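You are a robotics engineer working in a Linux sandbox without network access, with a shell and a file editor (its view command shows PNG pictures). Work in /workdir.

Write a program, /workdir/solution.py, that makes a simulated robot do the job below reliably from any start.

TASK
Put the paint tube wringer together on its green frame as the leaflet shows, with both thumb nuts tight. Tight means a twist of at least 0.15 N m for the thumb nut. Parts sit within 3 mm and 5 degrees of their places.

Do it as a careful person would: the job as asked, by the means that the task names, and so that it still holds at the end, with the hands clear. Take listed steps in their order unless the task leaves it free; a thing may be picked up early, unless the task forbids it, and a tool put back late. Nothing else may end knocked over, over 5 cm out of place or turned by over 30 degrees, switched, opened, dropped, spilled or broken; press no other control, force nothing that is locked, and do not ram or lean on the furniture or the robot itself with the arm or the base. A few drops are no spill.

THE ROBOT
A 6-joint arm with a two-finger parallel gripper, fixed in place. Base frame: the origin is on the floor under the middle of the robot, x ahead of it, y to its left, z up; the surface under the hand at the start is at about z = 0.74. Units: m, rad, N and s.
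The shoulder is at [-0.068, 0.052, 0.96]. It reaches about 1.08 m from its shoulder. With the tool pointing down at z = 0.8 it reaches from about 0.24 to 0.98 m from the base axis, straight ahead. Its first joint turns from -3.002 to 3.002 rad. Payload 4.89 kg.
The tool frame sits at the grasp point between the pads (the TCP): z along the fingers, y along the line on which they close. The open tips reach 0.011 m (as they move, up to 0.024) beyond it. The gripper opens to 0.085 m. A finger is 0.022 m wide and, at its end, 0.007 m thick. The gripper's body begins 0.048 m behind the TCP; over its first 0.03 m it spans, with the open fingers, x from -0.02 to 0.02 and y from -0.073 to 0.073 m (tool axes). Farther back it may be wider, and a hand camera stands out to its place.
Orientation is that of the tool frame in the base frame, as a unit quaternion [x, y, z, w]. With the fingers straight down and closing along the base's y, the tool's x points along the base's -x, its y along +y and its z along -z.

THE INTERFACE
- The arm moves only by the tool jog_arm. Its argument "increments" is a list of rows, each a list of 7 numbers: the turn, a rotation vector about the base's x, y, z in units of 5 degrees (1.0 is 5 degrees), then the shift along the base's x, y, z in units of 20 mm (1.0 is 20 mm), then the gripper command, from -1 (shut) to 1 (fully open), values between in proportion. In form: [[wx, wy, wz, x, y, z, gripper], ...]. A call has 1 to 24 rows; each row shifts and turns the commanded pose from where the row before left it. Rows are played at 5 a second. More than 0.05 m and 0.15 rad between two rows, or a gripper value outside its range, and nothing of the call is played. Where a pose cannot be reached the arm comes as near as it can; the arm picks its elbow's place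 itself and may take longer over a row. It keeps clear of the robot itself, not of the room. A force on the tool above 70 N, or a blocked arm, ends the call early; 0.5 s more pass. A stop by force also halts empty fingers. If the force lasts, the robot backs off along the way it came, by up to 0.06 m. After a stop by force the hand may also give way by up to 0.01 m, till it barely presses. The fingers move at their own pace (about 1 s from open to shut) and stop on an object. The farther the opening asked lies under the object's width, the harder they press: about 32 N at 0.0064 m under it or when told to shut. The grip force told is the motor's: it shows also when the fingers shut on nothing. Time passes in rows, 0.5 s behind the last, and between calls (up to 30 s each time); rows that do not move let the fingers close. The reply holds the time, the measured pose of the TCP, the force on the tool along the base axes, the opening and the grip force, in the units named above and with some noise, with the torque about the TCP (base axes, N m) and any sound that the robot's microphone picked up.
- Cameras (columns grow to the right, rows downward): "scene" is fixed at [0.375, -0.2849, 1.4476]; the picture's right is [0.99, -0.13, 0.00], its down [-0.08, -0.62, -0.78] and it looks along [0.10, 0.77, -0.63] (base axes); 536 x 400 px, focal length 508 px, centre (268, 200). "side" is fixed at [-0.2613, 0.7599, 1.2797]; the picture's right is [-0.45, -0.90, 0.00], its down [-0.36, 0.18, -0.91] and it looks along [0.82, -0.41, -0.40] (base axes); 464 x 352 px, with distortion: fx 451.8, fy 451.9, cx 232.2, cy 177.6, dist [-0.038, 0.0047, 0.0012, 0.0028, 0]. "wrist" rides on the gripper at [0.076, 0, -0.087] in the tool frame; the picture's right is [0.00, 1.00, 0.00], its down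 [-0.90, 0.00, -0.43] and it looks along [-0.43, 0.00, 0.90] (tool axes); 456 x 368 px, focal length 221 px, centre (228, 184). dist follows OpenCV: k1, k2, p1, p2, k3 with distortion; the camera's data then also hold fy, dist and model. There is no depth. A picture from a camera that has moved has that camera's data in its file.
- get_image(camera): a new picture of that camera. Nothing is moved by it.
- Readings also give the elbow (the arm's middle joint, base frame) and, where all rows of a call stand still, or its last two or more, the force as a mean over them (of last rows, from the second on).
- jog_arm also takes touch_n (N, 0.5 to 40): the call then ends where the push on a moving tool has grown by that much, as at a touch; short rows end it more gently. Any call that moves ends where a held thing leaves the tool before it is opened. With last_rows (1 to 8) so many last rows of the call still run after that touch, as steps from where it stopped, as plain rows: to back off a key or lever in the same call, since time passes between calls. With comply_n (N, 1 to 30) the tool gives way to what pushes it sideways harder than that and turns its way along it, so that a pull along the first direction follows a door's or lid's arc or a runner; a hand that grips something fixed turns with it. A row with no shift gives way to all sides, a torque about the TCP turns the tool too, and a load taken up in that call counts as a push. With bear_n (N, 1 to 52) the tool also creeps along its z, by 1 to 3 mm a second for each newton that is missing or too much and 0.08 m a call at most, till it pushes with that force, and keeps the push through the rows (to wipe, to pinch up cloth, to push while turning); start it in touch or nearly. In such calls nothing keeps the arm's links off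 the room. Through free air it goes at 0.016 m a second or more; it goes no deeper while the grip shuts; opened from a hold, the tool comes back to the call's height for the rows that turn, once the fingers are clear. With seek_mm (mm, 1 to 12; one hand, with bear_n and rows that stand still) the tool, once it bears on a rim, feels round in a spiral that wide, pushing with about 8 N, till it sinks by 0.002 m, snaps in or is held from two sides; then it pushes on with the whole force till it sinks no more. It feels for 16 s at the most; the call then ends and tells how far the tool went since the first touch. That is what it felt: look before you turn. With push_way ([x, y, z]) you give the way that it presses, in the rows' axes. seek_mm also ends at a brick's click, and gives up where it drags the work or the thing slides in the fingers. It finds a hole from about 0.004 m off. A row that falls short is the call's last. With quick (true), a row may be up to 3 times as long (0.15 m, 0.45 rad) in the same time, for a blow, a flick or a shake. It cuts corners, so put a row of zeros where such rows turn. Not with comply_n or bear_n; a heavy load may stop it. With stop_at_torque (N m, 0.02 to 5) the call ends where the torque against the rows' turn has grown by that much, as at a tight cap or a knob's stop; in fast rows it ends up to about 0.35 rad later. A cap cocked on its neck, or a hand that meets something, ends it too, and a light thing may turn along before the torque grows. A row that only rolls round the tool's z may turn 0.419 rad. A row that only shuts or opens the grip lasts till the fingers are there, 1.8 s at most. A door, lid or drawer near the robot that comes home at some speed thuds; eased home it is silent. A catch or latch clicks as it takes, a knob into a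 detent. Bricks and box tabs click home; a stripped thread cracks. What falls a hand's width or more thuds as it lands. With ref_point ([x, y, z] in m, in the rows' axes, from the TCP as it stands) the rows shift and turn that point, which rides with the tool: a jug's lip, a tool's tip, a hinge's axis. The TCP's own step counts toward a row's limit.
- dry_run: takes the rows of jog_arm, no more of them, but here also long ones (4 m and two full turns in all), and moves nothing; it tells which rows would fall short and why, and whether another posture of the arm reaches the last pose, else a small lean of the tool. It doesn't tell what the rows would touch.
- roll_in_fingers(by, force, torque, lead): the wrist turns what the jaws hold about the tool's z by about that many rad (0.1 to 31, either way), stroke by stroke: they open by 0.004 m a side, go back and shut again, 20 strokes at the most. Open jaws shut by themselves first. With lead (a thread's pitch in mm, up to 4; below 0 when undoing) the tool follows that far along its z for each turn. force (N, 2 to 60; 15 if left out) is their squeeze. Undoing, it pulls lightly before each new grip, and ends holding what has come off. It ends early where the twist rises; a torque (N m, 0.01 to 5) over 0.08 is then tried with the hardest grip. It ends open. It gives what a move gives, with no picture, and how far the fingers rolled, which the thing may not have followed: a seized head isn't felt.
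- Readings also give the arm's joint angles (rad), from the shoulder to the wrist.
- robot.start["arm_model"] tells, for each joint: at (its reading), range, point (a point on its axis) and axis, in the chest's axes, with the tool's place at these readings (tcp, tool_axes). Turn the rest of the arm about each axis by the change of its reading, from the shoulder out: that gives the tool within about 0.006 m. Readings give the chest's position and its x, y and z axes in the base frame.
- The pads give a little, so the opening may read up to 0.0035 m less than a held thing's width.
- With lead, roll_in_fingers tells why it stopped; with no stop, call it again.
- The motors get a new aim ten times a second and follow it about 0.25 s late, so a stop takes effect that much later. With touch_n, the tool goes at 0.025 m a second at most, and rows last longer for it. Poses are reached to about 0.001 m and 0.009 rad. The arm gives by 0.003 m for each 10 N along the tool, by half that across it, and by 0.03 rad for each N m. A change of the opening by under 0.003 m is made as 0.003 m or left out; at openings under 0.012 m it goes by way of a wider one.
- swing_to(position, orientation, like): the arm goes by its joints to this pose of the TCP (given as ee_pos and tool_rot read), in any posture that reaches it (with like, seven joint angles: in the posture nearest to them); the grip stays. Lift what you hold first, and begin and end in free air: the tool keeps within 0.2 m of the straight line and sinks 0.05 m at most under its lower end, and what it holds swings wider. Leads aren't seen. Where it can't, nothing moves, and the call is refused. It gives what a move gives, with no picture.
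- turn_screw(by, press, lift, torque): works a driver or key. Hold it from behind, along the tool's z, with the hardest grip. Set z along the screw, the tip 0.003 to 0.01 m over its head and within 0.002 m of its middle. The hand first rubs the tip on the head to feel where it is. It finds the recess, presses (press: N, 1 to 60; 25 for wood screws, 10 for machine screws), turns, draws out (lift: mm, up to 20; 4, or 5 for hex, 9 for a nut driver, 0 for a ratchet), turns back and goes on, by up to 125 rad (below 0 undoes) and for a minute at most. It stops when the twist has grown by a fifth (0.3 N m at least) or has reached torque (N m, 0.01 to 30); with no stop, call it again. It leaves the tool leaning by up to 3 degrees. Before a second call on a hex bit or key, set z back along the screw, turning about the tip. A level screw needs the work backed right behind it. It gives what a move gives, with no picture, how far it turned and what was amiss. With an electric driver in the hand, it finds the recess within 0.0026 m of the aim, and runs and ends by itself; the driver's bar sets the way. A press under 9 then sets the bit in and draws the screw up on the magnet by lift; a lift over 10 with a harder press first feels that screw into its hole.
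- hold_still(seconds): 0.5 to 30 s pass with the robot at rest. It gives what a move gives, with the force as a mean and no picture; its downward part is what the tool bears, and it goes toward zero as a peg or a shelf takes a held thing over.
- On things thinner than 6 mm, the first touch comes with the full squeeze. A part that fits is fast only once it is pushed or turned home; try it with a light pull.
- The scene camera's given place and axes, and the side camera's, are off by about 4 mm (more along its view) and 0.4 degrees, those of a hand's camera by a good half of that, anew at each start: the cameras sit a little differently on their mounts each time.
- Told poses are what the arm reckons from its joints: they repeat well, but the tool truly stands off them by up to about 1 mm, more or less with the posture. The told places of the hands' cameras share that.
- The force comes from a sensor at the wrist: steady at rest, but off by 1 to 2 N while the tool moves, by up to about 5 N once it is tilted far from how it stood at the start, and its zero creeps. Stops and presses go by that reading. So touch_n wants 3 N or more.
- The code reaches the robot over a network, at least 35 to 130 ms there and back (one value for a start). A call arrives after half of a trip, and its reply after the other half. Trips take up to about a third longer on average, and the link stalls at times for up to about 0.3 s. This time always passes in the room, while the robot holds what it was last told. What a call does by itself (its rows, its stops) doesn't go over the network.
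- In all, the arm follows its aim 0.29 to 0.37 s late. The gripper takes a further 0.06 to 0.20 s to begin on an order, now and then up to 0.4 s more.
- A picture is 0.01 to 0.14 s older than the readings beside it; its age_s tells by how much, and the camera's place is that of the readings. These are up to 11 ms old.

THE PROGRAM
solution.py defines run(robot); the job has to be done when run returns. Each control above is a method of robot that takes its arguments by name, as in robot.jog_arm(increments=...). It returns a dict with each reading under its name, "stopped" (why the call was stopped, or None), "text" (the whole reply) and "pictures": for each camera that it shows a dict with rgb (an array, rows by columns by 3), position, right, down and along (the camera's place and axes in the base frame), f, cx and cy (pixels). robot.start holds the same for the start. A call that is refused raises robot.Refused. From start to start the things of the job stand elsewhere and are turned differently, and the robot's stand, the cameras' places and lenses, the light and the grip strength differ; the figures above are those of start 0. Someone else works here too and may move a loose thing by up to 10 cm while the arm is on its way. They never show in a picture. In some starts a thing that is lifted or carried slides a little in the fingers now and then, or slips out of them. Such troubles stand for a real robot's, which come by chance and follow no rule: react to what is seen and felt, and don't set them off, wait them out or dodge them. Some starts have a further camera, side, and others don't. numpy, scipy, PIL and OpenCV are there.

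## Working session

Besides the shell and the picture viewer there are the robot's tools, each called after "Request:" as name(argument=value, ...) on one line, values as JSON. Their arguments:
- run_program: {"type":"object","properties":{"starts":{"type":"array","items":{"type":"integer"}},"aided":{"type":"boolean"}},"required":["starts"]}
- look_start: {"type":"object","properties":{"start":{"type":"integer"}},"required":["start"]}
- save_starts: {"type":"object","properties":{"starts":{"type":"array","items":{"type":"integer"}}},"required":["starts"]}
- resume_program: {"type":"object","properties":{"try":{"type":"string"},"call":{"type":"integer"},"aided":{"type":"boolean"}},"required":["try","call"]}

Start 0 reads:
time_s: 0.0
ee_pos: [0.1354, 0.5437, 1.1173]
tool_rot: [0.0, 1.0, 0.0, 0.0]
wrist_force: [0.0, 0.0, 0.0]
wrist_torque: [0.0, 0.0, 0.0]
width: 0.0852
grip_force: 0.0
joint angles: [1.187, 0.098, 0.0, 1.534, 1.63, 1.571, 1.185]
elbow: [0.0691, 0.0409, 1.3831]
chest position: [0.0, 0.0002, 0.96]
chest axes: [[1.0, 0.0, 0.0], [0.0, 1.0, 0.0], [0.0, 0.0, 1.0]]
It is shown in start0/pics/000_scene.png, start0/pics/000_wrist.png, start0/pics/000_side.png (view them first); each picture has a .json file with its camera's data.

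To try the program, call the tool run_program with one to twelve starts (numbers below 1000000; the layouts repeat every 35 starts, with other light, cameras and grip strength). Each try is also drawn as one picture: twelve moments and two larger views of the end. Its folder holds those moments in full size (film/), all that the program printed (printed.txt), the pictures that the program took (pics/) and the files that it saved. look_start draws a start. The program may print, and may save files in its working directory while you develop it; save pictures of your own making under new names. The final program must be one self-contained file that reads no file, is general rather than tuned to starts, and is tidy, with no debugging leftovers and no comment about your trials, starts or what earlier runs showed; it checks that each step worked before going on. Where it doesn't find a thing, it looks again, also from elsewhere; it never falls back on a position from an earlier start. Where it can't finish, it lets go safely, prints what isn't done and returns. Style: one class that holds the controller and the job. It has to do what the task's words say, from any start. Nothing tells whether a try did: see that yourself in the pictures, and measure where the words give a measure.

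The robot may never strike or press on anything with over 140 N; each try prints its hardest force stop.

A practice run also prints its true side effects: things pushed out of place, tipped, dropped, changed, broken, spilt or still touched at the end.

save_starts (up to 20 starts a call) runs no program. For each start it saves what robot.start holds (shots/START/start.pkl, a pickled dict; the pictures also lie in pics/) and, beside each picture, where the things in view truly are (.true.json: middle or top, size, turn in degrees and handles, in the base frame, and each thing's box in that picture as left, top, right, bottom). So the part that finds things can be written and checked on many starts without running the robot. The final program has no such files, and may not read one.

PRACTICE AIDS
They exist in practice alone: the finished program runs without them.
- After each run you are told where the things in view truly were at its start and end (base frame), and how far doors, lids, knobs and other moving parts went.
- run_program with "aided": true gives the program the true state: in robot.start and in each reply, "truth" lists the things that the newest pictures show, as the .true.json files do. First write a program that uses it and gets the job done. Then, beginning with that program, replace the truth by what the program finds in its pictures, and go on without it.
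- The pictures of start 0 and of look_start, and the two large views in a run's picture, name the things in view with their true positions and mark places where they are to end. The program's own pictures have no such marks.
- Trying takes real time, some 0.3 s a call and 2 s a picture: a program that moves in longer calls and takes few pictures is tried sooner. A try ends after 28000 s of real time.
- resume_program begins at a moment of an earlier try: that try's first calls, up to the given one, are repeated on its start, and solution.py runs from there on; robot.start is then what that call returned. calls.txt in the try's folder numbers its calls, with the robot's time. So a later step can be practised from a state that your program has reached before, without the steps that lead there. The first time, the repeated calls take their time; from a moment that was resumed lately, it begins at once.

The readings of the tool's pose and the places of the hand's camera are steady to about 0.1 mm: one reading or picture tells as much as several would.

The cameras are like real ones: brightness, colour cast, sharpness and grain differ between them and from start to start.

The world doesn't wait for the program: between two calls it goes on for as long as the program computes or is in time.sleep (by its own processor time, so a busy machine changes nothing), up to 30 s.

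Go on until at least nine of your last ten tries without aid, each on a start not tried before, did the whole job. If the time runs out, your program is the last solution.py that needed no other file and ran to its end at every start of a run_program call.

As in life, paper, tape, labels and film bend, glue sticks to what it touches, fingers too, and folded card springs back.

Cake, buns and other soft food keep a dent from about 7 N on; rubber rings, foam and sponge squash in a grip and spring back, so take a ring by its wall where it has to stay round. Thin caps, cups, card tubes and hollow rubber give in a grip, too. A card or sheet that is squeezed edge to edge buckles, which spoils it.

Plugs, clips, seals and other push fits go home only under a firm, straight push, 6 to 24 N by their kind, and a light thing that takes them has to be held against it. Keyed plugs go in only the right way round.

```bash
cd /workdir; ls -laR . | head -50; for f in start0/pics/*.json; do echo $f; cat $f; echo; done; nproc; free -g; python3 -c "import cv2, scipy, numpy; print(cv2.__version__, scipy.__version__, numpy.__version__)"; python3 --version; pip list 2>/dev/null
```

```text
.:
total 16
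drwxr-xr-x  4 agent agent 4096 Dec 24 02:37 .
drwxr-xr-x 22 root  root  4096 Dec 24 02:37 ..
drwxr-xr-x  2 agent agent 4096 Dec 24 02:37 pics
drwxr-xr-x  3 agent agent 4096 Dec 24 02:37 start0

./pics:
total 8
drwxr-xr-x 2 agent agent 4096 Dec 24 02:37 .
drwxr-xr-x 4 agent agent 4096 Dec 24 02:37 ..

./start0:
total 12
drwxr-xr-x 3 agent agent 4096 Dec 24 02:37 .
drwxr-xr-x 4 agent agent 4096 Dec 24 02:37 ..
drwxr-xr-x 2 agent agent 4096 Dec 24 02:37 pics

./start0/pics:
total 848
drwxr-xr-x 2 agent agent   4096 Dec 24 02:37 .
drwxr-xr-x 3 agent agent   4096 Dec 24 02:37 ..
-rw-r--r-- 1 agent agent    198 Jan  1  1970 000_scene.json
-rw-r--r-- 1 agent agent 308132 Jan  1  1970 000_scene.png
-rw-r--r-- 1 agent agent    273 Jan  1  1970 000_side.json
-rw-r--r-- 1 agent agent 250992 Jan  1  1970 000_side.png
-rw-r--r-- 1 agent agent    195 Jan  1  1970 000_wrist.json
-rw-r--r-- 1 agent agent 280739 Jan  1  1970 000_wrist.png
start0/pics/000_scene.json
{"position": [0.375, -0.2849, 1.4476], "right": [0.9912, -0.1324, 0.0], "down": [-0.0833, -0.6237, -0.7772], "along": [0.1029, 0.7703, -0.6293], "f": 508.3, "cx": 268.0, "cy": 200.0, "age_s": 0.066}
start0/pics/000_side.json
{"position": [-0.2613, 0.7599, 1.2797], "right": [-0.4454, -0.8953, 0.0], "down": [-0.3617, 0.18, -0.9147], "along": [0.819, -0.4074, -0.404], "f": 451.8, "cx": 232.2, "cy": 177.6, "fy": 451.9, "dist": [-0.038, 0.0047, 0.0012, 0.0028, 0], "model": "radial", "age_s": 0.104}
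start0/pics/000_wrist.json
{"position": [0.0605, 0.5447, 1.2043], "right": [-0.0006, 1.0, 0.0001], "down": [0.9027, 0.0006, 0.4304], "along": [0.4304, 0.0003, -0.9027], "f": 221.3, "cx": 228.0, "cy": 184.0, "age_s": 0.049}
2
               total        used        free      shared  buff/cache   available
Mem:               3           0           3           0           0           3
Swap:              0           0           0
4.12.0 1.16.1 2.3.5
Python 3.13.15
```

View /workdir/start0/pics/000_scene.png

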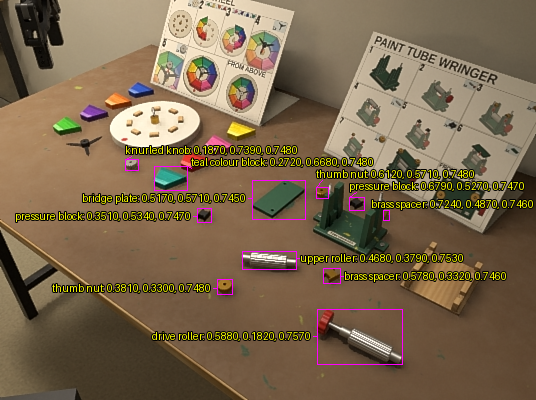

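View /workdir/start0/pics/000_wrist.png

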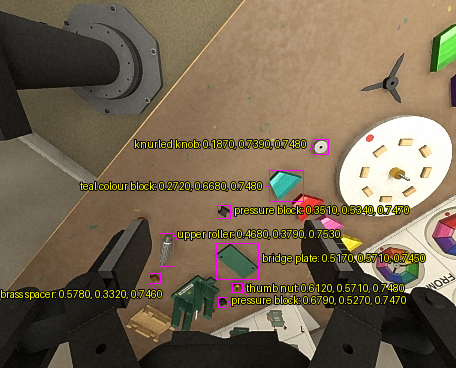

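View /workdir/start0/pics/000_side.png

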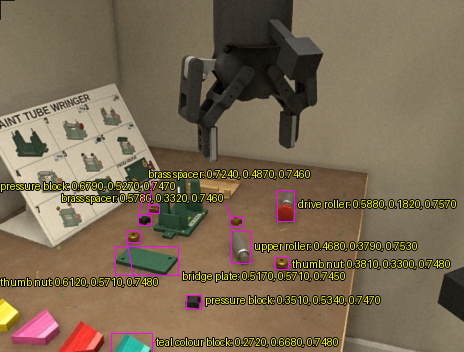

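Request:
save_starts(starts=[0,1,2,3,4,5,6,7,8,9,10,11,12,13,14,15,16,17,18,19])

```text
shots/0: start.pkl, pics/000_scene.true.json, pics/000_wrist.true.json, pics/000_side.true.json
shots/1: start.pkl, pics/000_scene.true.json, pics/000_wrist.true.json, pics/000_side.true.json
shots/2: start.pkl, pics/000_scene.true.json, pics/000_wrist.true.json, pics/000_side.true.json
shots/3: start.pkl, pics/000_scene.true.json, pics/000_wrist.true.json, pics/000_side.true.json
shots/4: start.pkl, pics/000_scene.true.json, pics/000_wrist.true.json, pics/000_side.true.json
shots/5: start.pkl, pics/000_scene.true.json, pics/000_wrist.true.json, pics/000_side.true.json
shots/6: start.pkl, pics/000_scene.true.json, pics/000_wrist.true.json, pics/000_side.true.json
shots/7: start.pkl, pics/000_scene.true.json, pics/000_wrist.true.json, pics/000_side.true.json
shots/8: start.pkl, pics/000_scene.true.json, pics/000_wrist.true.json, pics/000_side.true.json
shots/9: start.pkl, pics/000_scene.true.json, pics/000_wrist.true.json, pics/000_side.true.json
shots/10: start.pkl, pics/000_scene.true.json, pics/000_wrist.true.json, pics/000_side.true.json
shots/11: start.pkl, pics/000_scene.true.json, pics/000_wrist.true.json, pics/000_side.true.json
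shots/12: start.pkl, pics/000_scene.true.json, pics/000_wrist.true.json, pics/000_side.true.json
shots/13: start.pkl, pics/000_scene.true.json, pics/000_wrist.true.json, pics/000_side.true.json
shots/14: start.pkl, pics/000_scene.true.json, pics/000_wrist.true.json, pics/000_side.true.json
shots/15: start.pkl, pics/000_scene.true.json, pics/000_wrist.true.json, pics/000_side.true.json
shots/16: start.pkl, pics/000_scene.true.json, pics/000_wrist.true.json, pics/000_side.true.json
shots/17: start.pkl, pics/000_scene.true.json, pics/000_wrist.true.json, pics/000_side.true.json
shots/18: start.pkl, pics/000_scene.true.json, pics/000_wrist.true.json, pics/000_side.true.json
shots/19: start.pkl, pics/000_scene.true.json, pics/000_wrist.true.json, pics/000_side.true.json
```

Request:
look_start(start=1)

```text
time_s: 0.0
ee_pos: [0.351, 0.3543, 1.0986]
tool_rot: [-0.001, 1.0, 0.0, 0.001]
wrist_force: [0.0, 0.0, 0.0]
wrist_torque: [0.0, 0.0, 0.0]
width: 0.0851
grip_force: 0.0
joint angles: [0.586, -0.122, 0.0, 1.798, 1.677, 1.571, 0.586]
elbow: [0.0129, -0.0232, 1.3821]
chest position: [0.0001, -0.0002, 0.96]
chest axes: [[1.0, 0.0, 0.0], [0.0, 1.0, 0.0], [0.0, 0.0, 1.0]]
pictures: runs/002_start1/pics/000_scene.png, runs/002_start1/pics/000_wrist.png, runs/002_start1/pics/000_side.png
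```

Request:
save_starts(starts=[20,21,22,23,24,25,26,27,28,29,30,31,32,33,34])

```text
shots/20: start.pkl, pics/000_scene.true.json, pics/000_wrist.true.json, pics/000_side.true.json
shots/21: start.pkl, pics/000_scene.true.json, pics/000_wrist.true.json, pics/000_side.true.json
shots/22: start.pkl, pics/000_scene.true.json, pics/000_wrist.true.json, pics/000_side.true.json
shots/23: start.pkl, pics/000_scene.true.json, pics/000_wrist.true.json, pics/000_side.true.json
shots/24: start.pkl, pics/000_scene.true.json, pics/000_wrist.true.json, pics/000_side.true.json
shots/25: start.pkl, pics/000_scene.true.json, pics/000_wrist.true.json, pics/000_side.true.json
shots/26: start.pkl, pics/000_scene.true.json, pics/000_wrist.true.json, pics/000_side.true.json
shots/27: start.pkl, pics/000_scene.true.json, pics/000_wrist.true.json, pics/000_side.true.json
shots/28: start.pkl, pics/000_scene.true.json, pics/000_wrist.true.json, pics/000_side.true.json
shots/29: start.pkl, pics/000_scene.true.json, pics/000_wrist.true.json, pics/000_side.true.json
shots/30: start.pkl, pics/000_scene.true.json, pics/000_wrist.true.json, pics/000_side.true.json
shots/31: start.pkl, pics/000_scene.true.json, pics/000_wrist.true.json, pics/000_side.true.json
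shots/32: start.pkl, pics/000_scene.true.json, pics/000_wrist.true.json, pics/000_side.true.json
shots/33: start.pkl, pics/000_scene.true.json, pics/000_wrist.true.json, pics/000_side.true.json
shots/34: start.pkl, pics/000_scene.true.json, pics/000_wrist.true.json, pics/000_side.true.json
```

```bash
cd /workdir; ls -R shots/0 runs; cat shots/0/pics/000_scene.true.json; python3 -c "
import pickle
d=pickle.load(open('shots/0/start.pkl','rb'))
for k,v in d.items():
    if k=='pictures':
        for c,p in v.items(): print(c,{a:(b.shape if a=='rgb' else b) for a,b in p.items()})
    else: print(k,repr(v))
"
```

```text
runs:
002_start1

runs/002_start1:
pics

runs/002_start1/pics:
000_scene.json
000_scene.png
000_side.json
000_side.png
000_wrist.json
000_wrist.png

shots/0:
pics
start.pkl

shots/0/pics:
000_scene.json
000_scene.png
000_scene.true.json
000_side.json
000_side.png
000_side.true.json
000_wrist.json
000_wrist.png
000_wrist.true.json
{"time_s": 0.0, "things": [{"name": "drive roller", "centre": [0.588, 0.182, 0.757], "size": [0.136, 0.042, 0.042], "yaw": 142.0, "tilt": 10, "foot_top_z": [0.728, 0.786], "box": [317, 309, 402, 364]}, {"name": "upper roller", "centre": [0.468, 0.379, 0.753], "size": [0.101, 0.027, 0.027], "yaw": 164.0, "tilt": 0, "foot_top_z": [0.74, 0.767], "box": [242, 251, 296, 269]}, {"name": "brass spacer", "centre": [0.578, 0.332, 0.746], "size": [0.019, 0.024, 0.012], "yaw": -65.0, "tilt": 0, "foot_top_z": [0.74, 0.752], "box": [323, 268, 340, 283]}, {"name": "pressure block", "centre": [0.679, 0.527, 0.747], "size": [0.019, 0.024, 0.014], "yaw": 119.0, "tilt": 0, "foot_top_z": [0.74, 0.754], "box": [349, 197, 364, 210]}, {"name": "brass spacer", "centre": [0.724, 0.487, 0.746], "size": [0.019, 0.024, 0.012], "yaw": 143.0, "tilt": 0, "foot_top_z":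 [0.74, 0.752], "box": [383, 210, 389, 220]}, {"name": "pressure block", "centre": [0.351, 0.534, 0.747], "size": [0.019, 0.024, 0.014], "yaw": -35.0, "tilt": 0, "foot_top_z": [0.74, 0.754], "box": [197, 208, 211, 222]}, {"name": "bridge plate", "centre": [0.517, 0.571, 0.745], "size": [0.116, 0.056, 0.01], "yaw": -137.0, "tilt": 0, "foot_top_z": [0.74, 0.75], "box": [252, 180, 305, 219]}, {"name": "thumb nut", "centre": [0.381, 0.33, 0.748], "size": [0.026, 0.026, 0.016], "yaw": 84.0, "tilt": 0, "foot_top_z": [0.74, 0.756], "box": [217, 279, 232, 294]}, {"name": "thumb nut", "centre": [0.612, 0.571, 0.748], "size": [0.026, 0.026, 0.016], "yaw": 122.0, "tilt": 0, "foot_top_z": [0.74, 0.756], "box": [316, 187, 328, 198]}, {"name": "teal colour block", "centre": [0.272, 0.668, 0.748], "size": [0.074, 0.052, 0.016], "yaw": -39.0, "tilt": 0, "foot_top_z": [0.74, 0.756], "box": [154, 166, 187, 190]}, {"name": "knurled knob", "centre": [0.187, 0.739, 0.748], "size": [0.028, 0.028, 0.016], "yaw": -45.0, "tilt": 0, "foot_top_z": [0.74, 0.756], "box": [125, 159, 138, 170]}]}stopped None
text 'time_s: 0.0\nee_pos: [0.1354, 0.5437, 1.1173]\ntool_rot: [0.0, 1.0, 0.0, 0.0]\nwrist_force: [0.0, 0.0, 0.0]\nwrist_torque: [0.0, 0.0, 0.0]\nwidth: 0.0852\ngrip_force: 0.0\njoint angles: [1.187, 0.098, 0.0, 1.534, 1.63, 1.571, 1.185]\nelbow: [0.0691, 0.0409, 1.3831]\nchest position: [0.0, 0.0002, 0.96]\nchest axes: [[1.0, 0.0, 0.0], [0.0, 1.0, 0.0], [0.0, 0.0, 1.0]]'
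time_s 0.0
ee_pos [0.1354, 0.5437, 1.1173]
tool_rot [0.0, 1.0, 0.0, 0.0]
wrist_force [0.0, 0.0, 0.0]
wrist_torque [0.0, 0.0, 0.0]
width 0.0852
grip_force 0.0
joint angles [1.187, 0.098, 0.0, 1.534, 1.63, 1.571, 1.185]
elbow [0.0691, 0.0409, 1.3831]
chest position [0.0, 0.0002, 0.96]
chest axes [[1.0, 0.0, 0.0], [0.0, 1.0, 0.0], [0.0, 0.0, 1.0]]
scene {'position': array([ 0.375 , -0.2849,  1.4476]), 'right': array([ 0.9912, -0.1324,  0.    ]), 'down': array([-0.0833, -0.6237, -0.7772]), 'along': array([ 0.1029,  0.7703, -0.6293]), 'f': 508.3, 'cx': 268.0, 'cy': 200.0, 'age_s': 0.066, 'rgb': (400, 536, 3)}
wrist {'position': array([0.0605, 0.5447, 1.2043]), 'right': array([-6.e-04,  1.e+00,  1.e-04]), 'down': array([9.027e-01, 6.000e-04, 4.304e-01]), 'along': array([ 4.304e-01,  3.000e-04, -9.027e-01]), 'f': 221.3, 'cx': 228.0, 'cy': 184.0, 'age_s': 0.049, 'rgb': (368, 456, 3)}
side {'position': array([-0.2613,  0.7599,  1.2797]), 'right': array([-0.4454, -0.8953,  0.    ]), 'down': array([-0.3617,  0.18  , -0.9147]), 'along': array([ 0.819 , -0.4074, -0.404 ]), 'f': 451.8, 'cx': 232.2, 'cy': 177.6, 'fy': 451.9, 'dist': array([-0.038 ,  0.0047,  0.0012,  0.0028,  0.    ]), 'model': 'radial', 'age_s': 0.104, 'rgb': (352, 464, 3)}
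arm_model {'at': [1.18595, 0.09687, 0.0, 1.53414, 1.63066, 1.57027, 1.18578], 'range': [[-2.96706, 2.96706], [-1.65806, 1.95477], [0.0, 0.0], [0.03491, 2.86234], [-1.15192, 4.76475], [-2.96706, 2.96706], [-3.05433, 3.05433]], 'point': [[0.06, 0.0, 0.0], [-0.0679, 0.0518, 0.0], [-0.0679, 0.0518, 0.0], [0.0689, 0.0407, 0.423], [0.2158, 0.4034, 0.3994], [0.0981, 0.4511, 0.3994], [0.1356, 0.5438, 0.2993]], 'axis': [[0.0, 0.0, 1.0], [-0.9269, 0.3753, 0.0], [0.0, 0.0, 0.0], [-0.9269, 0.3753, 0.0], [0.9269, -0.3753, 0.0], [-0.3753, -0.9269, 0.0004], [-0.0007, -0.0001, -1.0]], 'slides': [False, False, False, False, False, False, False], 'tcp': [0.1355, 0.5437, 0.1573], 'tool_axes': [[-1.0, -0.0003, 0.0007], [-0.0003, 1.0, -0.0001], [-0.0007, -0.0001, -1.0]]}
```

View /workdir/runs/002_start1/pics/000_scene.png

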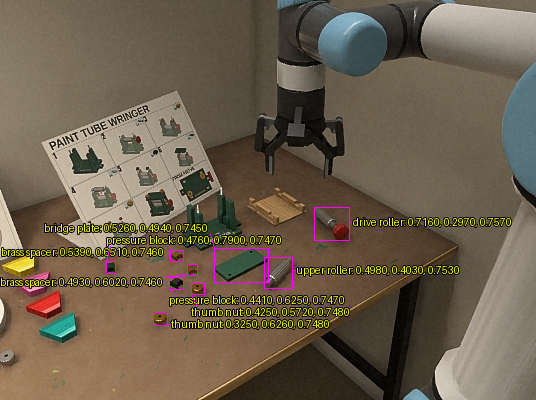

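```bash
cd /workdir; mkdir -p dev v; cat > dev/sheet.py <<'E'
import pickle, numpy as np, cv2, json
ims=[]
for s in range(35):
    d=pickle.load(open(f'shots/{s}/start.pkl','rb'))
    p=d['pictures']['scene']
    im=cv2.cvtColor(p['rgb'],cv2.COLOR_RGB2BGR).copy()
    print(s,d['ee_pos'],np.round(p['position'],2),p['f'],im.shape,list(d['pictures']),d['pictures']['wrist']['f'],d['pictures']['wrist']['rgb'].shape, 'dist' in d['pictures']['wrist'], 'dist' in p)
    im=cv2.resize(im,(536,400))
    cv2.putText(im,str(s),(5,25),0,0.9,(0,255,255),2)
    ims.append(im)
ims.append(ims[0]*0)
for k in range(4):
    sub=ims[k*9:k*9+9]
    cv2.imwrite(f'v/sheet{k}.png',np.vstack([np.hstack(sub[i*3:i*3+3]) for i in range(3)]))
E
python3 dev/sheet.py
```

```text
0 [0.1354, 0.5437, 1.1173] [ 0.38 -0.28  1.45] 508.3 (400, 536, 3) ['scene', 'wrist', 'side'] 221.3 (368, 456, 3) False False
1 [0.351, 0.3543, 1.0986] [-0.47  0.3   1.53] 549.5 (400, 536, 3) ['scene', 'wrist', 'side'] 221.3 (368, 456, 3) False False
2 [0.5269, 0.0491, 1.0771] [-0.21  0.48  1.5 ] 536.6 (400, 536, 3) ['scene', 'wrist', 'side'] 221.3 (368, 456, 3) False False
3 [0.2406, 0.5712, 1.079] [0.41 1.07 1.45] 509.4 (400, 536, 3) ['scene', 'wrist', 'side'] 221.3 (368, 456, 3) False False
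4 [0.1855, 0.529, 1.0777] [0.43 1.08 1.93] 549.5 (400, 536, 3) ['scene', 'wrist', 'side'] 221.3 (368, 456, 3) False False
5 [0.527, 0.2517, 1.1193] [-0.06  0.78  1.46] 524.7 (400, 536, 3) ['scene', 'wrist', 'side'] 221.3 (368, 456, 3) False False
6 [0.5393, 0.152, 1.0847] [-0.11  0.57  1.58] 549.5 (400, 536, 3) ['scene', 'wrist', 'side'] 221.3 (368, 456, 3) False False
7 [0.4308, 0.3954, 1.0392] [-0.1   0.7   1.45] 529.5 (400, 536, 3) ['scene', 'wrist', 'side'] 221.3 (368, 456, 3) False False
8 [0.505, 0.0405, 1.1352] [-0.12  0.35  1.89] 549.5 (400, 536, 3) ['scene', 'wrist', 'side'] 221.3 (368, 456, 3) False False
9 [0.5752, 0.1153, 1.1209] [0.02 0.88 1.41] 427.2 (400, 536, 3) ['scene', 'wrist', 'side'] 221.3 (368, 456, 3) False False
10 [0.1565, 0.4752, 1.0635] [0.04 0.84 1.48] 474.6 (400, 536, 3) ['scene', 'wrist', 'side'] 221.3 (368, 456, 3) False False
11 [0.3182, 0.4708, 1.0873] [0.   0.73 1.36] 496.9 (400, 536, 3) ['scene', 'wrist', 'side'] 221.3 (368, 456, 3) False False
12 [0.4716, 0.3101, 1.0398] [0.05 0.69 1.59] 498.8 (400, 536, 3) ['scene', 'wrist', 'side'] 221.3 (368, 456, 3) False False
13 [0.3541, 0.4251, 1.0883] [0.16 0.6  1.68] 466.1 (400, 536, 3) ['scene', 'wrist', 'side'] 221.3 (368, 456, 3) False False
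14 [0.5489, -0.0648, 1.043] [0.83 0.45 1.84] 549.5 (400, 536, 3) ['scene', 'wrist', 'side'] 221.3 (368, 456, 3) False False
15 [0.4314, -0.2562, 1.1037] [-0.18  0.04  1.47] 549.5 (400, 536, 3) ['scene', 'wrist', 'side'] 221.3 (368, 456, 3) False False
16 [0.5323, 0.3123, 1.107] [ 0.27 -0.52  1.55] 517.0 (400, 536, 3) ['scene', 'wrist', 'side'] 221.3 (368, 456, 3) False False
17 [0.5025, 0.1545, 1.1189] [-0.06  0.5   1.5 ] 504.7 (400, 536, 3) ['scene', 'wrist', 'side'] 221.3 (368, 456, 3) False False
18 [0.4474, -0.038, 1.0458] [-0.29  0.6   1.4 ] 421.7 (400, 536, 3) ['scene', 'wrist', 'side'] 221.3 (368, 456, 3) False False
19 [0.3734, 0.4159, 1.1318] [-0.1   0.36  1.45] 525.9 (400, 536, 3) ['scene', 'wrist', 'side'] 221.3 (368, 456, 3) False False
20 [0.551, 0.1011, 1.1055] [-0.04  0.29  1.46] 540.9 (400, 536, 3) ['scene', 'wrist', 'side'] 221.3 (368, 456, 3) False False
21 [0.4829, -0.1045, 1.0746] [0.71 0.28 1.46] 501.1 (400, 536, 3) ['scene', 'wrist', 'side'] 221.3 (368, 456, 3) False False
22 [0.1138, 0.4635, 1.0862] [-0.06  0.88  1.51] 494.1 (400, 536, 3) ['scene', 'wrist', 'side'] 221.3 (368, 456, 3) False False
23 [0.1258, 0.5048, 1.118] [0.02 0.7  1.66] 524.3 (400, 536, 3) ['scene', 'wrist', 'side'] 221.3 (368, 456, 3) False False
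24 [0.1492, -0.5574, 1.1209] [0.42 0.1  1.41] 502.7 (400, 536, 3) ['scene', 'wrist', 'side'] 221.3 (368, 456, 3) False False
25 [0.3176, 0.3306, 1.1372] [-0.39  0.78  1.75] 549.5 (400, 536, 3) ['scene', 'wrist', 'side'] 221.3 (368, 456, 3) False False
26 [0.6404, -0.0021, 1.0467] [ 0.08 -0.87  1.56] 529.8 (400, 536, 3) ['scene', 'wrist', 'side'] 221.3 (368, 456, 3) False False
27 [0.2722, 0.4967, 1.0657] [0.07 0.79 1.57] 487.6 (400, 536, 3) ['scene', 'wrist', 'side'] 221.3 (368, 456, 3) False False
28 [0.4487, 0.4394, 1.0397] [-0.21  0.43  1.4 ] 509.3 (400, 536, 3) ['scene', 'wrist', 'side'] 221.3 (368, 456, 3) False False
29 [0.5603, 0.0049, 1.0453] [-0.02  0.59  1.55] 511.6 (400, 536, 3) ['scene', 'wrist', 'side'] 221.3 (368, 456, 3) False False
30 [0.5205, 0.2962, 1.1259] [0.49 0.46 1.64] 549.5 (400, 536, 3) ['scene', 'wrist', 'side'] 221.3 (368, 456, 3) False False
31 [0.0576, 0.5718, 1.1112] [ 0.43 -0.2   1.49] 463.1 (400, 536, 3) ['scene', 'wrist', 'side'] 221.3 (368, 456, 3) False False
32 [0.5591, 0.0416, 1.1204] [0.59 0.48 1.47] 480.7 (400, 536, 3) ['scene', 'wrist', 'side'] 221.3 (368, 456, 3) False False
33 [0.5304, 0.1812, 1.0754] [-0.2   0.64  1.82] 549.5 (400, 536, 3) ['scene', 'wrist', 'side'] 221.3 (368, 456, 3) False False
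34 [0.3681, -0.4224, 1.0764] [0.23 0.39 1.6 ] 549.5 (400, 536, 3) ['scene', 'wrist', 'side'] 221.3 (368, 456, 3) False False
```

View /workdir/v/sheet0.png

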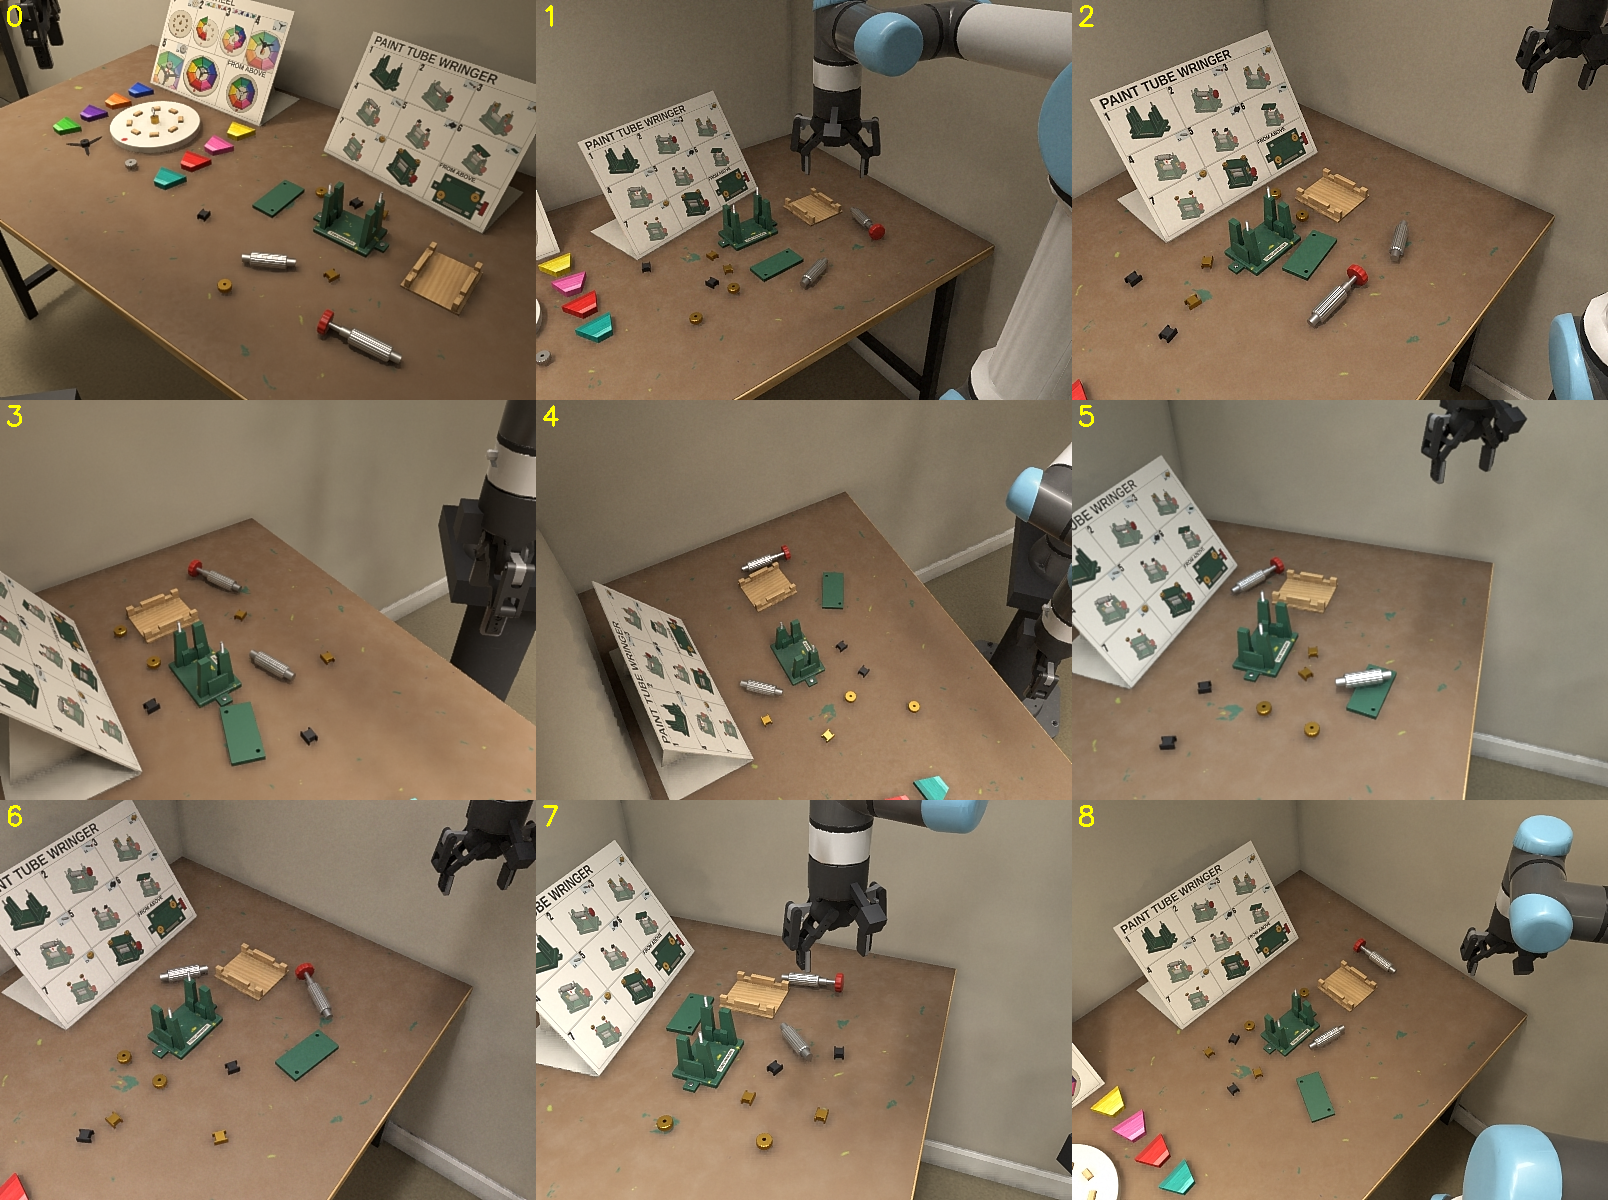

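View /workdir/v/sheet1.png

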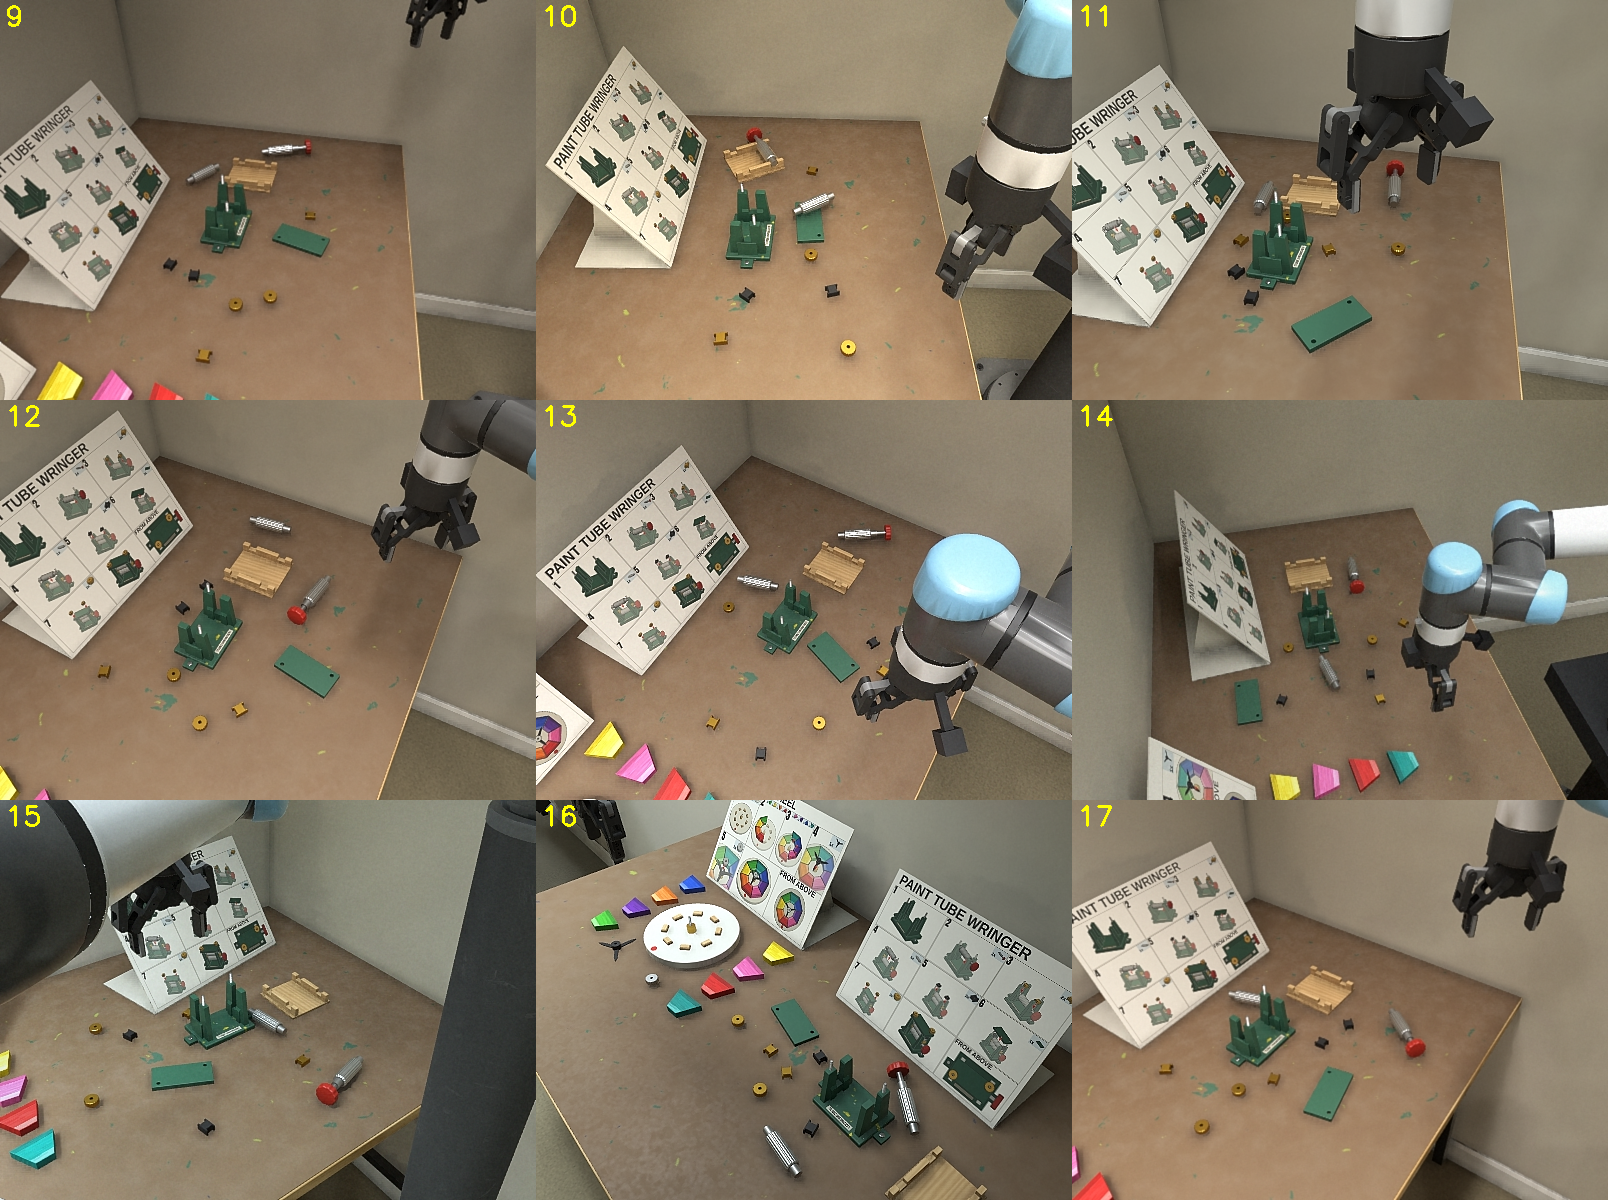

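View /workdir/v/sheet2.png

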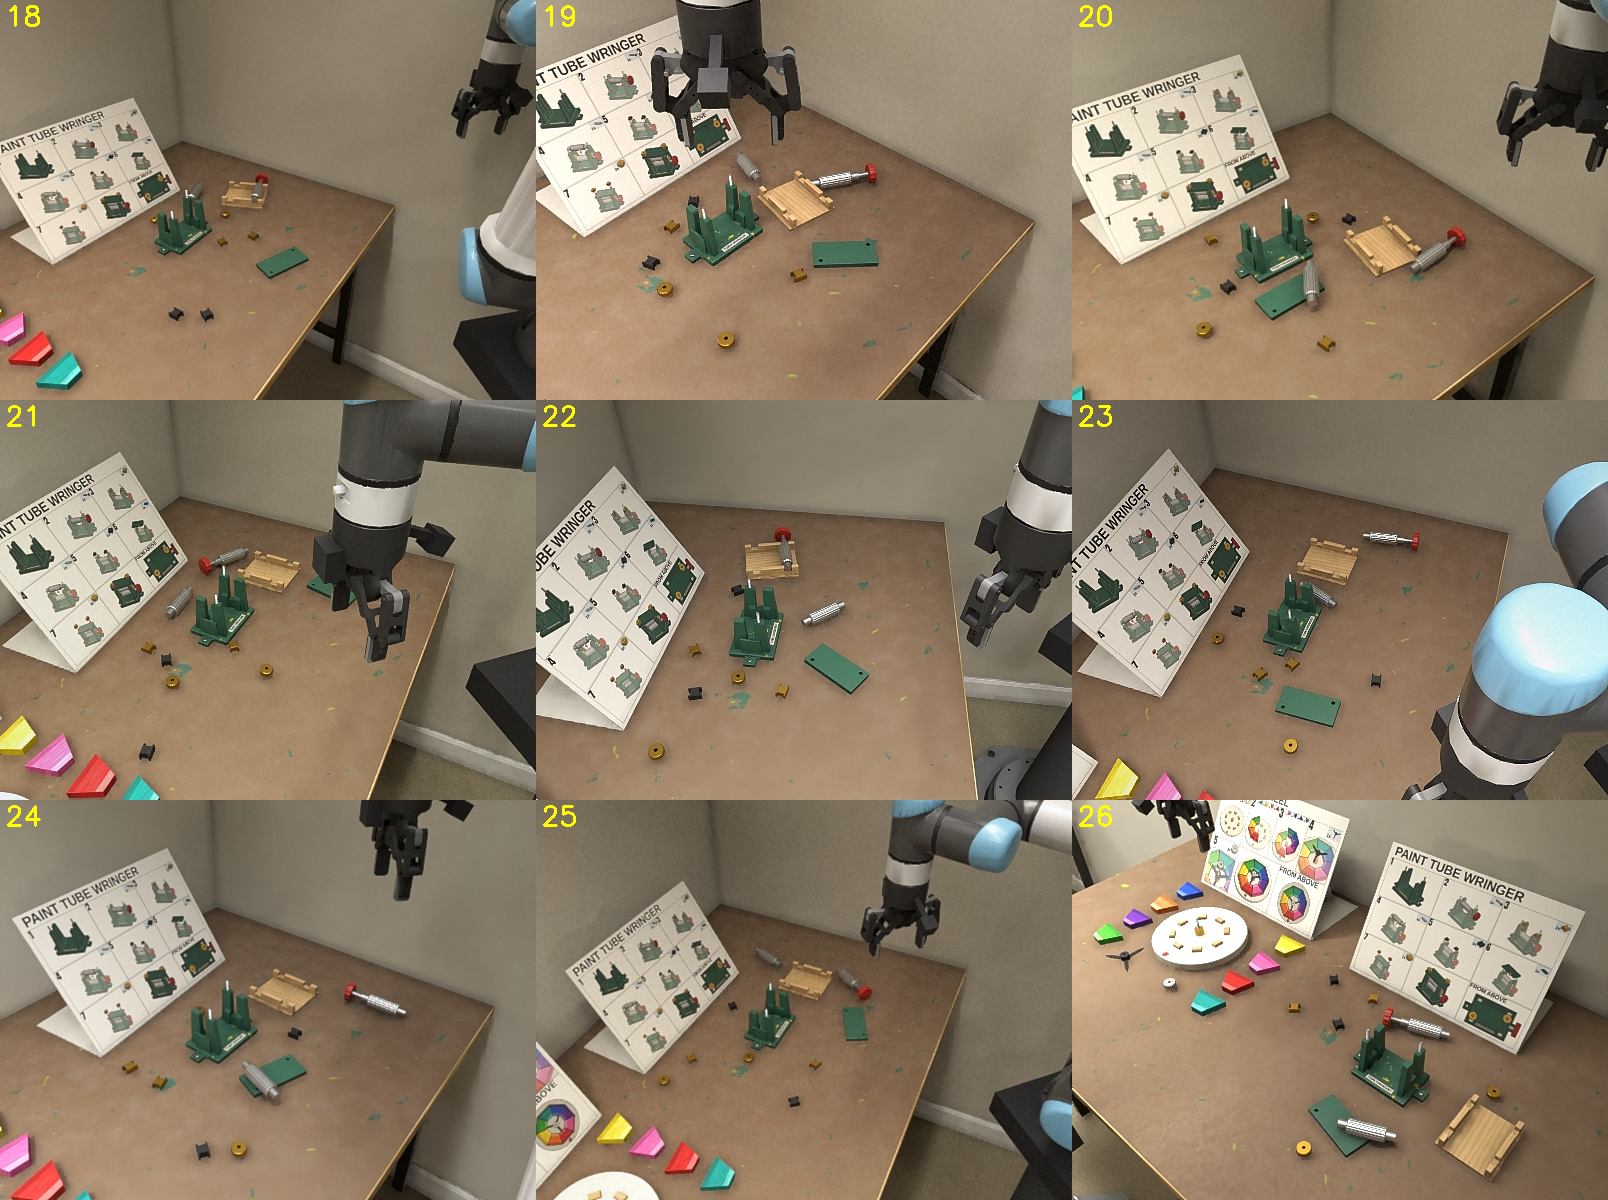

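View /workdir/v/sheet3.png

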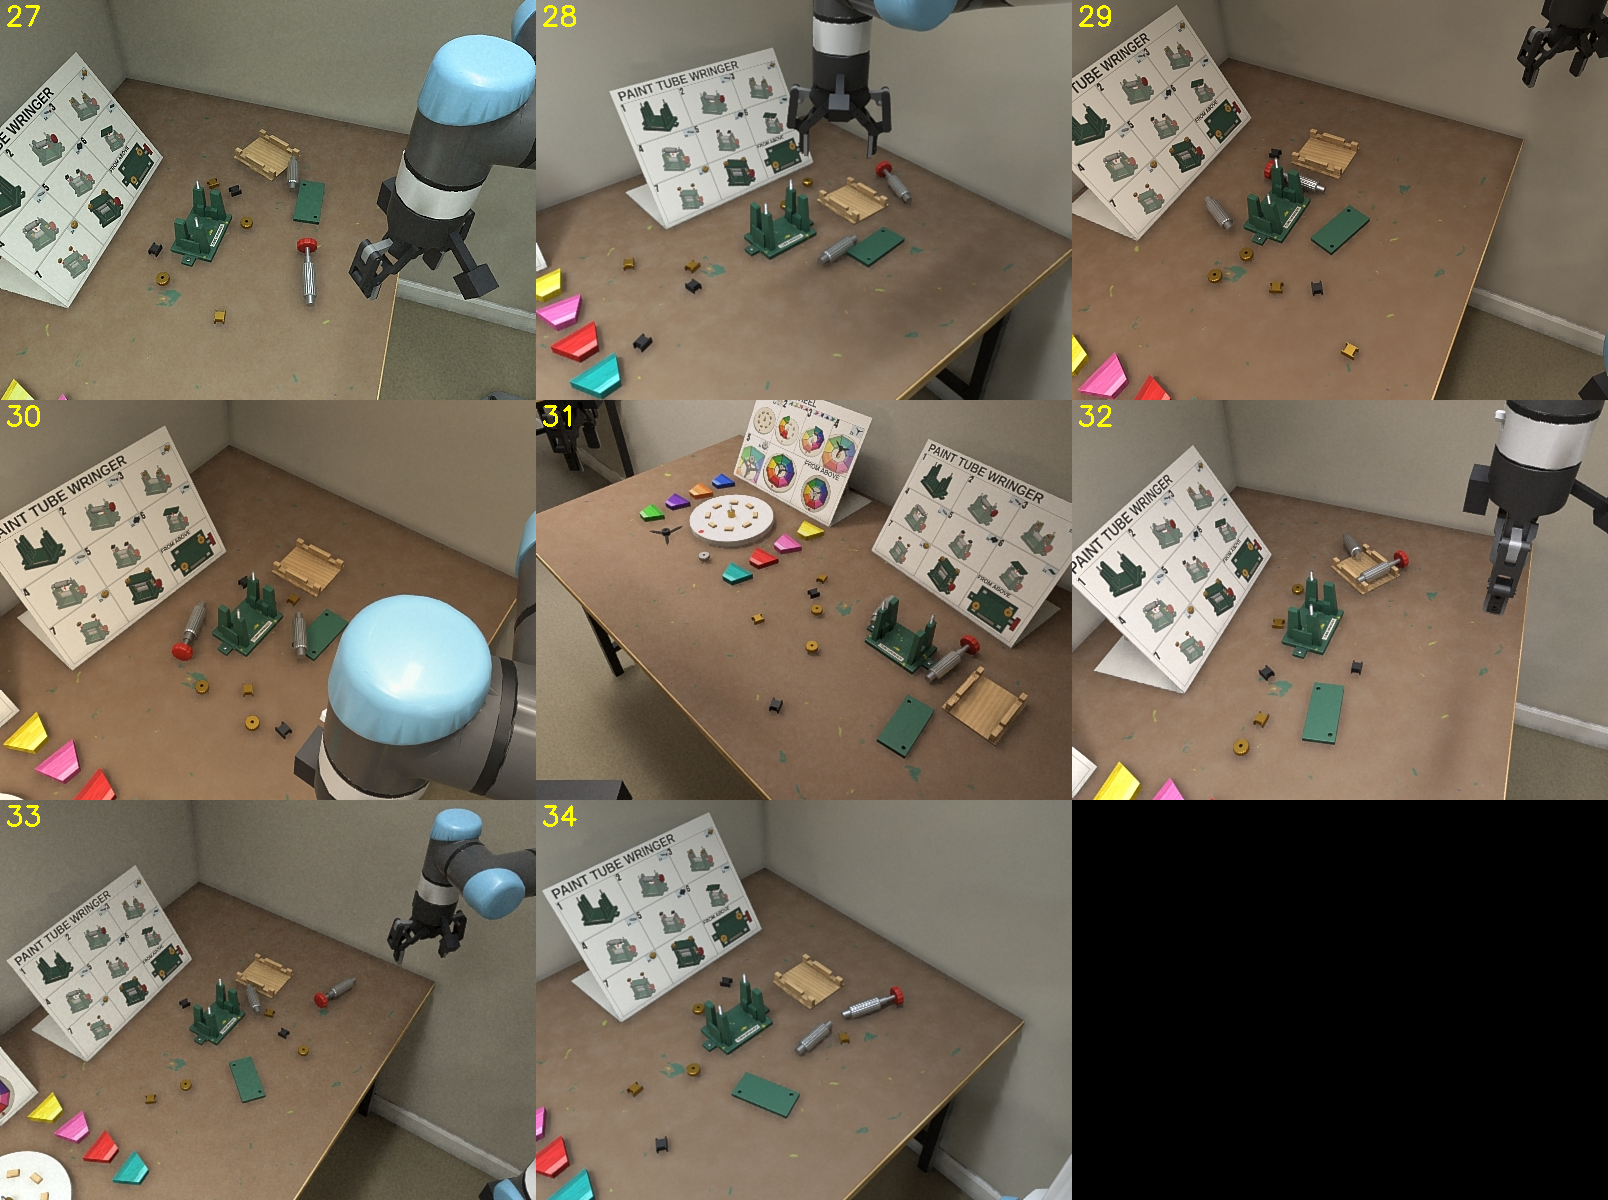

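```bash
cd /workdir; cat > dev/truth.py <<'E'
import json,glob
def truth(s):
    out={}
    for f in glob.glob(f'shots/{s}/pics/*.true.json'):
        for t in json.load(open(f))['things']:
            out[(t['name'],tuple(t['centre']))]=t
    return list(out.values())
if __name__=='__main__':
    names=set()
    for s in range(35):
        T=truth(s)
        names|={t['name'] for t in T}
        print(s,len([t for t in T if 'colour' not in t['name'] and 'knurled' not in t['name']]),[(t['name'][:7],t['centre'][2],t['tilt']) for t in T if ('roller' in t['name']) or t['tilt']!=0], sorted({t['foot_top_z'][0] for t in T if 'nut' in t['name']}))
    print(names)
E
python3 dev/truth.py
```

```text
0 9 [('drive r', 0.757, 10), ('upper r', 0.753, 0)] [0.74]
1 9 [('drive r', 0.757, 12), ('upper r', 0.753, 0)] [0.74]
2 9 [('drive r', 0.757, 15), ('upper r', 0.753, 0)] [0.74]
3 9 [('drive r', 0.757, 16), ('upper r', 0.753, 0)] [0.74]
4 9 [('drive r', 0.757, 10), ('upper r', 0.753, 0)] [0.74]
5 9 [('drive r', 0.757, 4), ('upper r', 0.763, 11)] [0.74]
6 9 [('drive r', 0.757, 12), ('upper r', 0.753, 0)] [0.74]
7 10 [('drive r', 0.757, 10), ('upper r', 0.753, 0), ('roller ', 0.753, 0)] [0.74]
8 9 [('drive r', 0.757, 15), ('upper r', 0.753, 0)] [0.74]
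9 9 [('drive r', 0.757, 14), ('upper r', 0.753, 0)] [0.74]
10 9 [('drive r', 0.764, 6), ('upper r', 0.763, 0)] [0.74]
11 9 [('drive r', 0.757, 10), ('upper r', 0.753, 0)] [0.74]
12 10 [('drive r', 0.757, 4), ('upper r', 0.753, 0), ('roller ', 0.753, 0)] [0.74]
13 9 [('drive r', 0.757, 4), ('upper r', 0.753, 0)] [0.74]
14 11 [('drive r', 0.757, 4), ('upper r', 0.753, 0)] [0.74]
15 9 [('drive r', 0.757, 10), ('upper r', 0.754, 11)] [0.74]
16 11 [('drive r', 0.757, 4), ('upper r', 0.753, 0)] [0.74]
17 9 [('drive r', 0.757, 10), ('upper r', 0.753, 0)] [0.74]
18 9 [('drive r', 0.764, 6), ('upper r', 0.753, 0)] [0.74]
19 9 [('drive r', 0.758, 10), ('upper r', 0.753, 0)] [0.74]
20 9 [('drive r', 0.757, 10), ('upper r', 0.763, 0)] [0.74]
21 9 [('drive r', 0.757, 4), ('upper r', 0.753, 0)] [0.74]
22 9 [('drive r', 0.764, 6), ('upper r', 0.753, 0)] [0.74]
23 9 [('drive r', 0.757, 12), ('upper r', 0.753, 0)] [0.74]
24 9 [('drive r', 0.757, 14), ('upper r', 0.763, 0)] [0.74]
25 9 [('drive r', 0.757, 10), ('upper r', 0.753, 0)] [0.74]
26 11 [('drive r', 0.757, 4), ('upper r', 0.763, 0)] [0.74]
27 9 [('drive r', 0.757, 13), ('upper r', 0.754, 49)] [0.74]
28 10 [('drive r', 0.757, 4), ('upper r', 0.753, 61), ('roller ', 0.753, 0)] [0.74]
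29 9 [('drive r', 0.757, 4), ('upper r', 0.753, 0)] [0.74]
30 9 [('drive r', 0.757, 4), ('upper r', 0.763, 0)] [0.74]
31 9 [('drive r', 0.757, 4), ('upper r', 0.756, 4)] [0.74]
32 9 [('drive r', 0.764, 6), ('upper r', 0.757, 11)] [0.74]
33 9 [('drive r', 0.757, 4), ('upper r', 0.753, 101)] [0.74]
34 9 [('drive r', 0.757, 4), ('upper r', 0.753, 0)] [0.74]
{'yellow colour block', 'thumb nut', 'three-armed pointer', 'teal colour block', 'leaflet', 'pressure block', 'drive roller', 'upper roller', 'bridge plate', 'pink colour block', 'roller rest', 'red colour block', 'wheel disc', 'brass spacer', 'knurled knob'}
```

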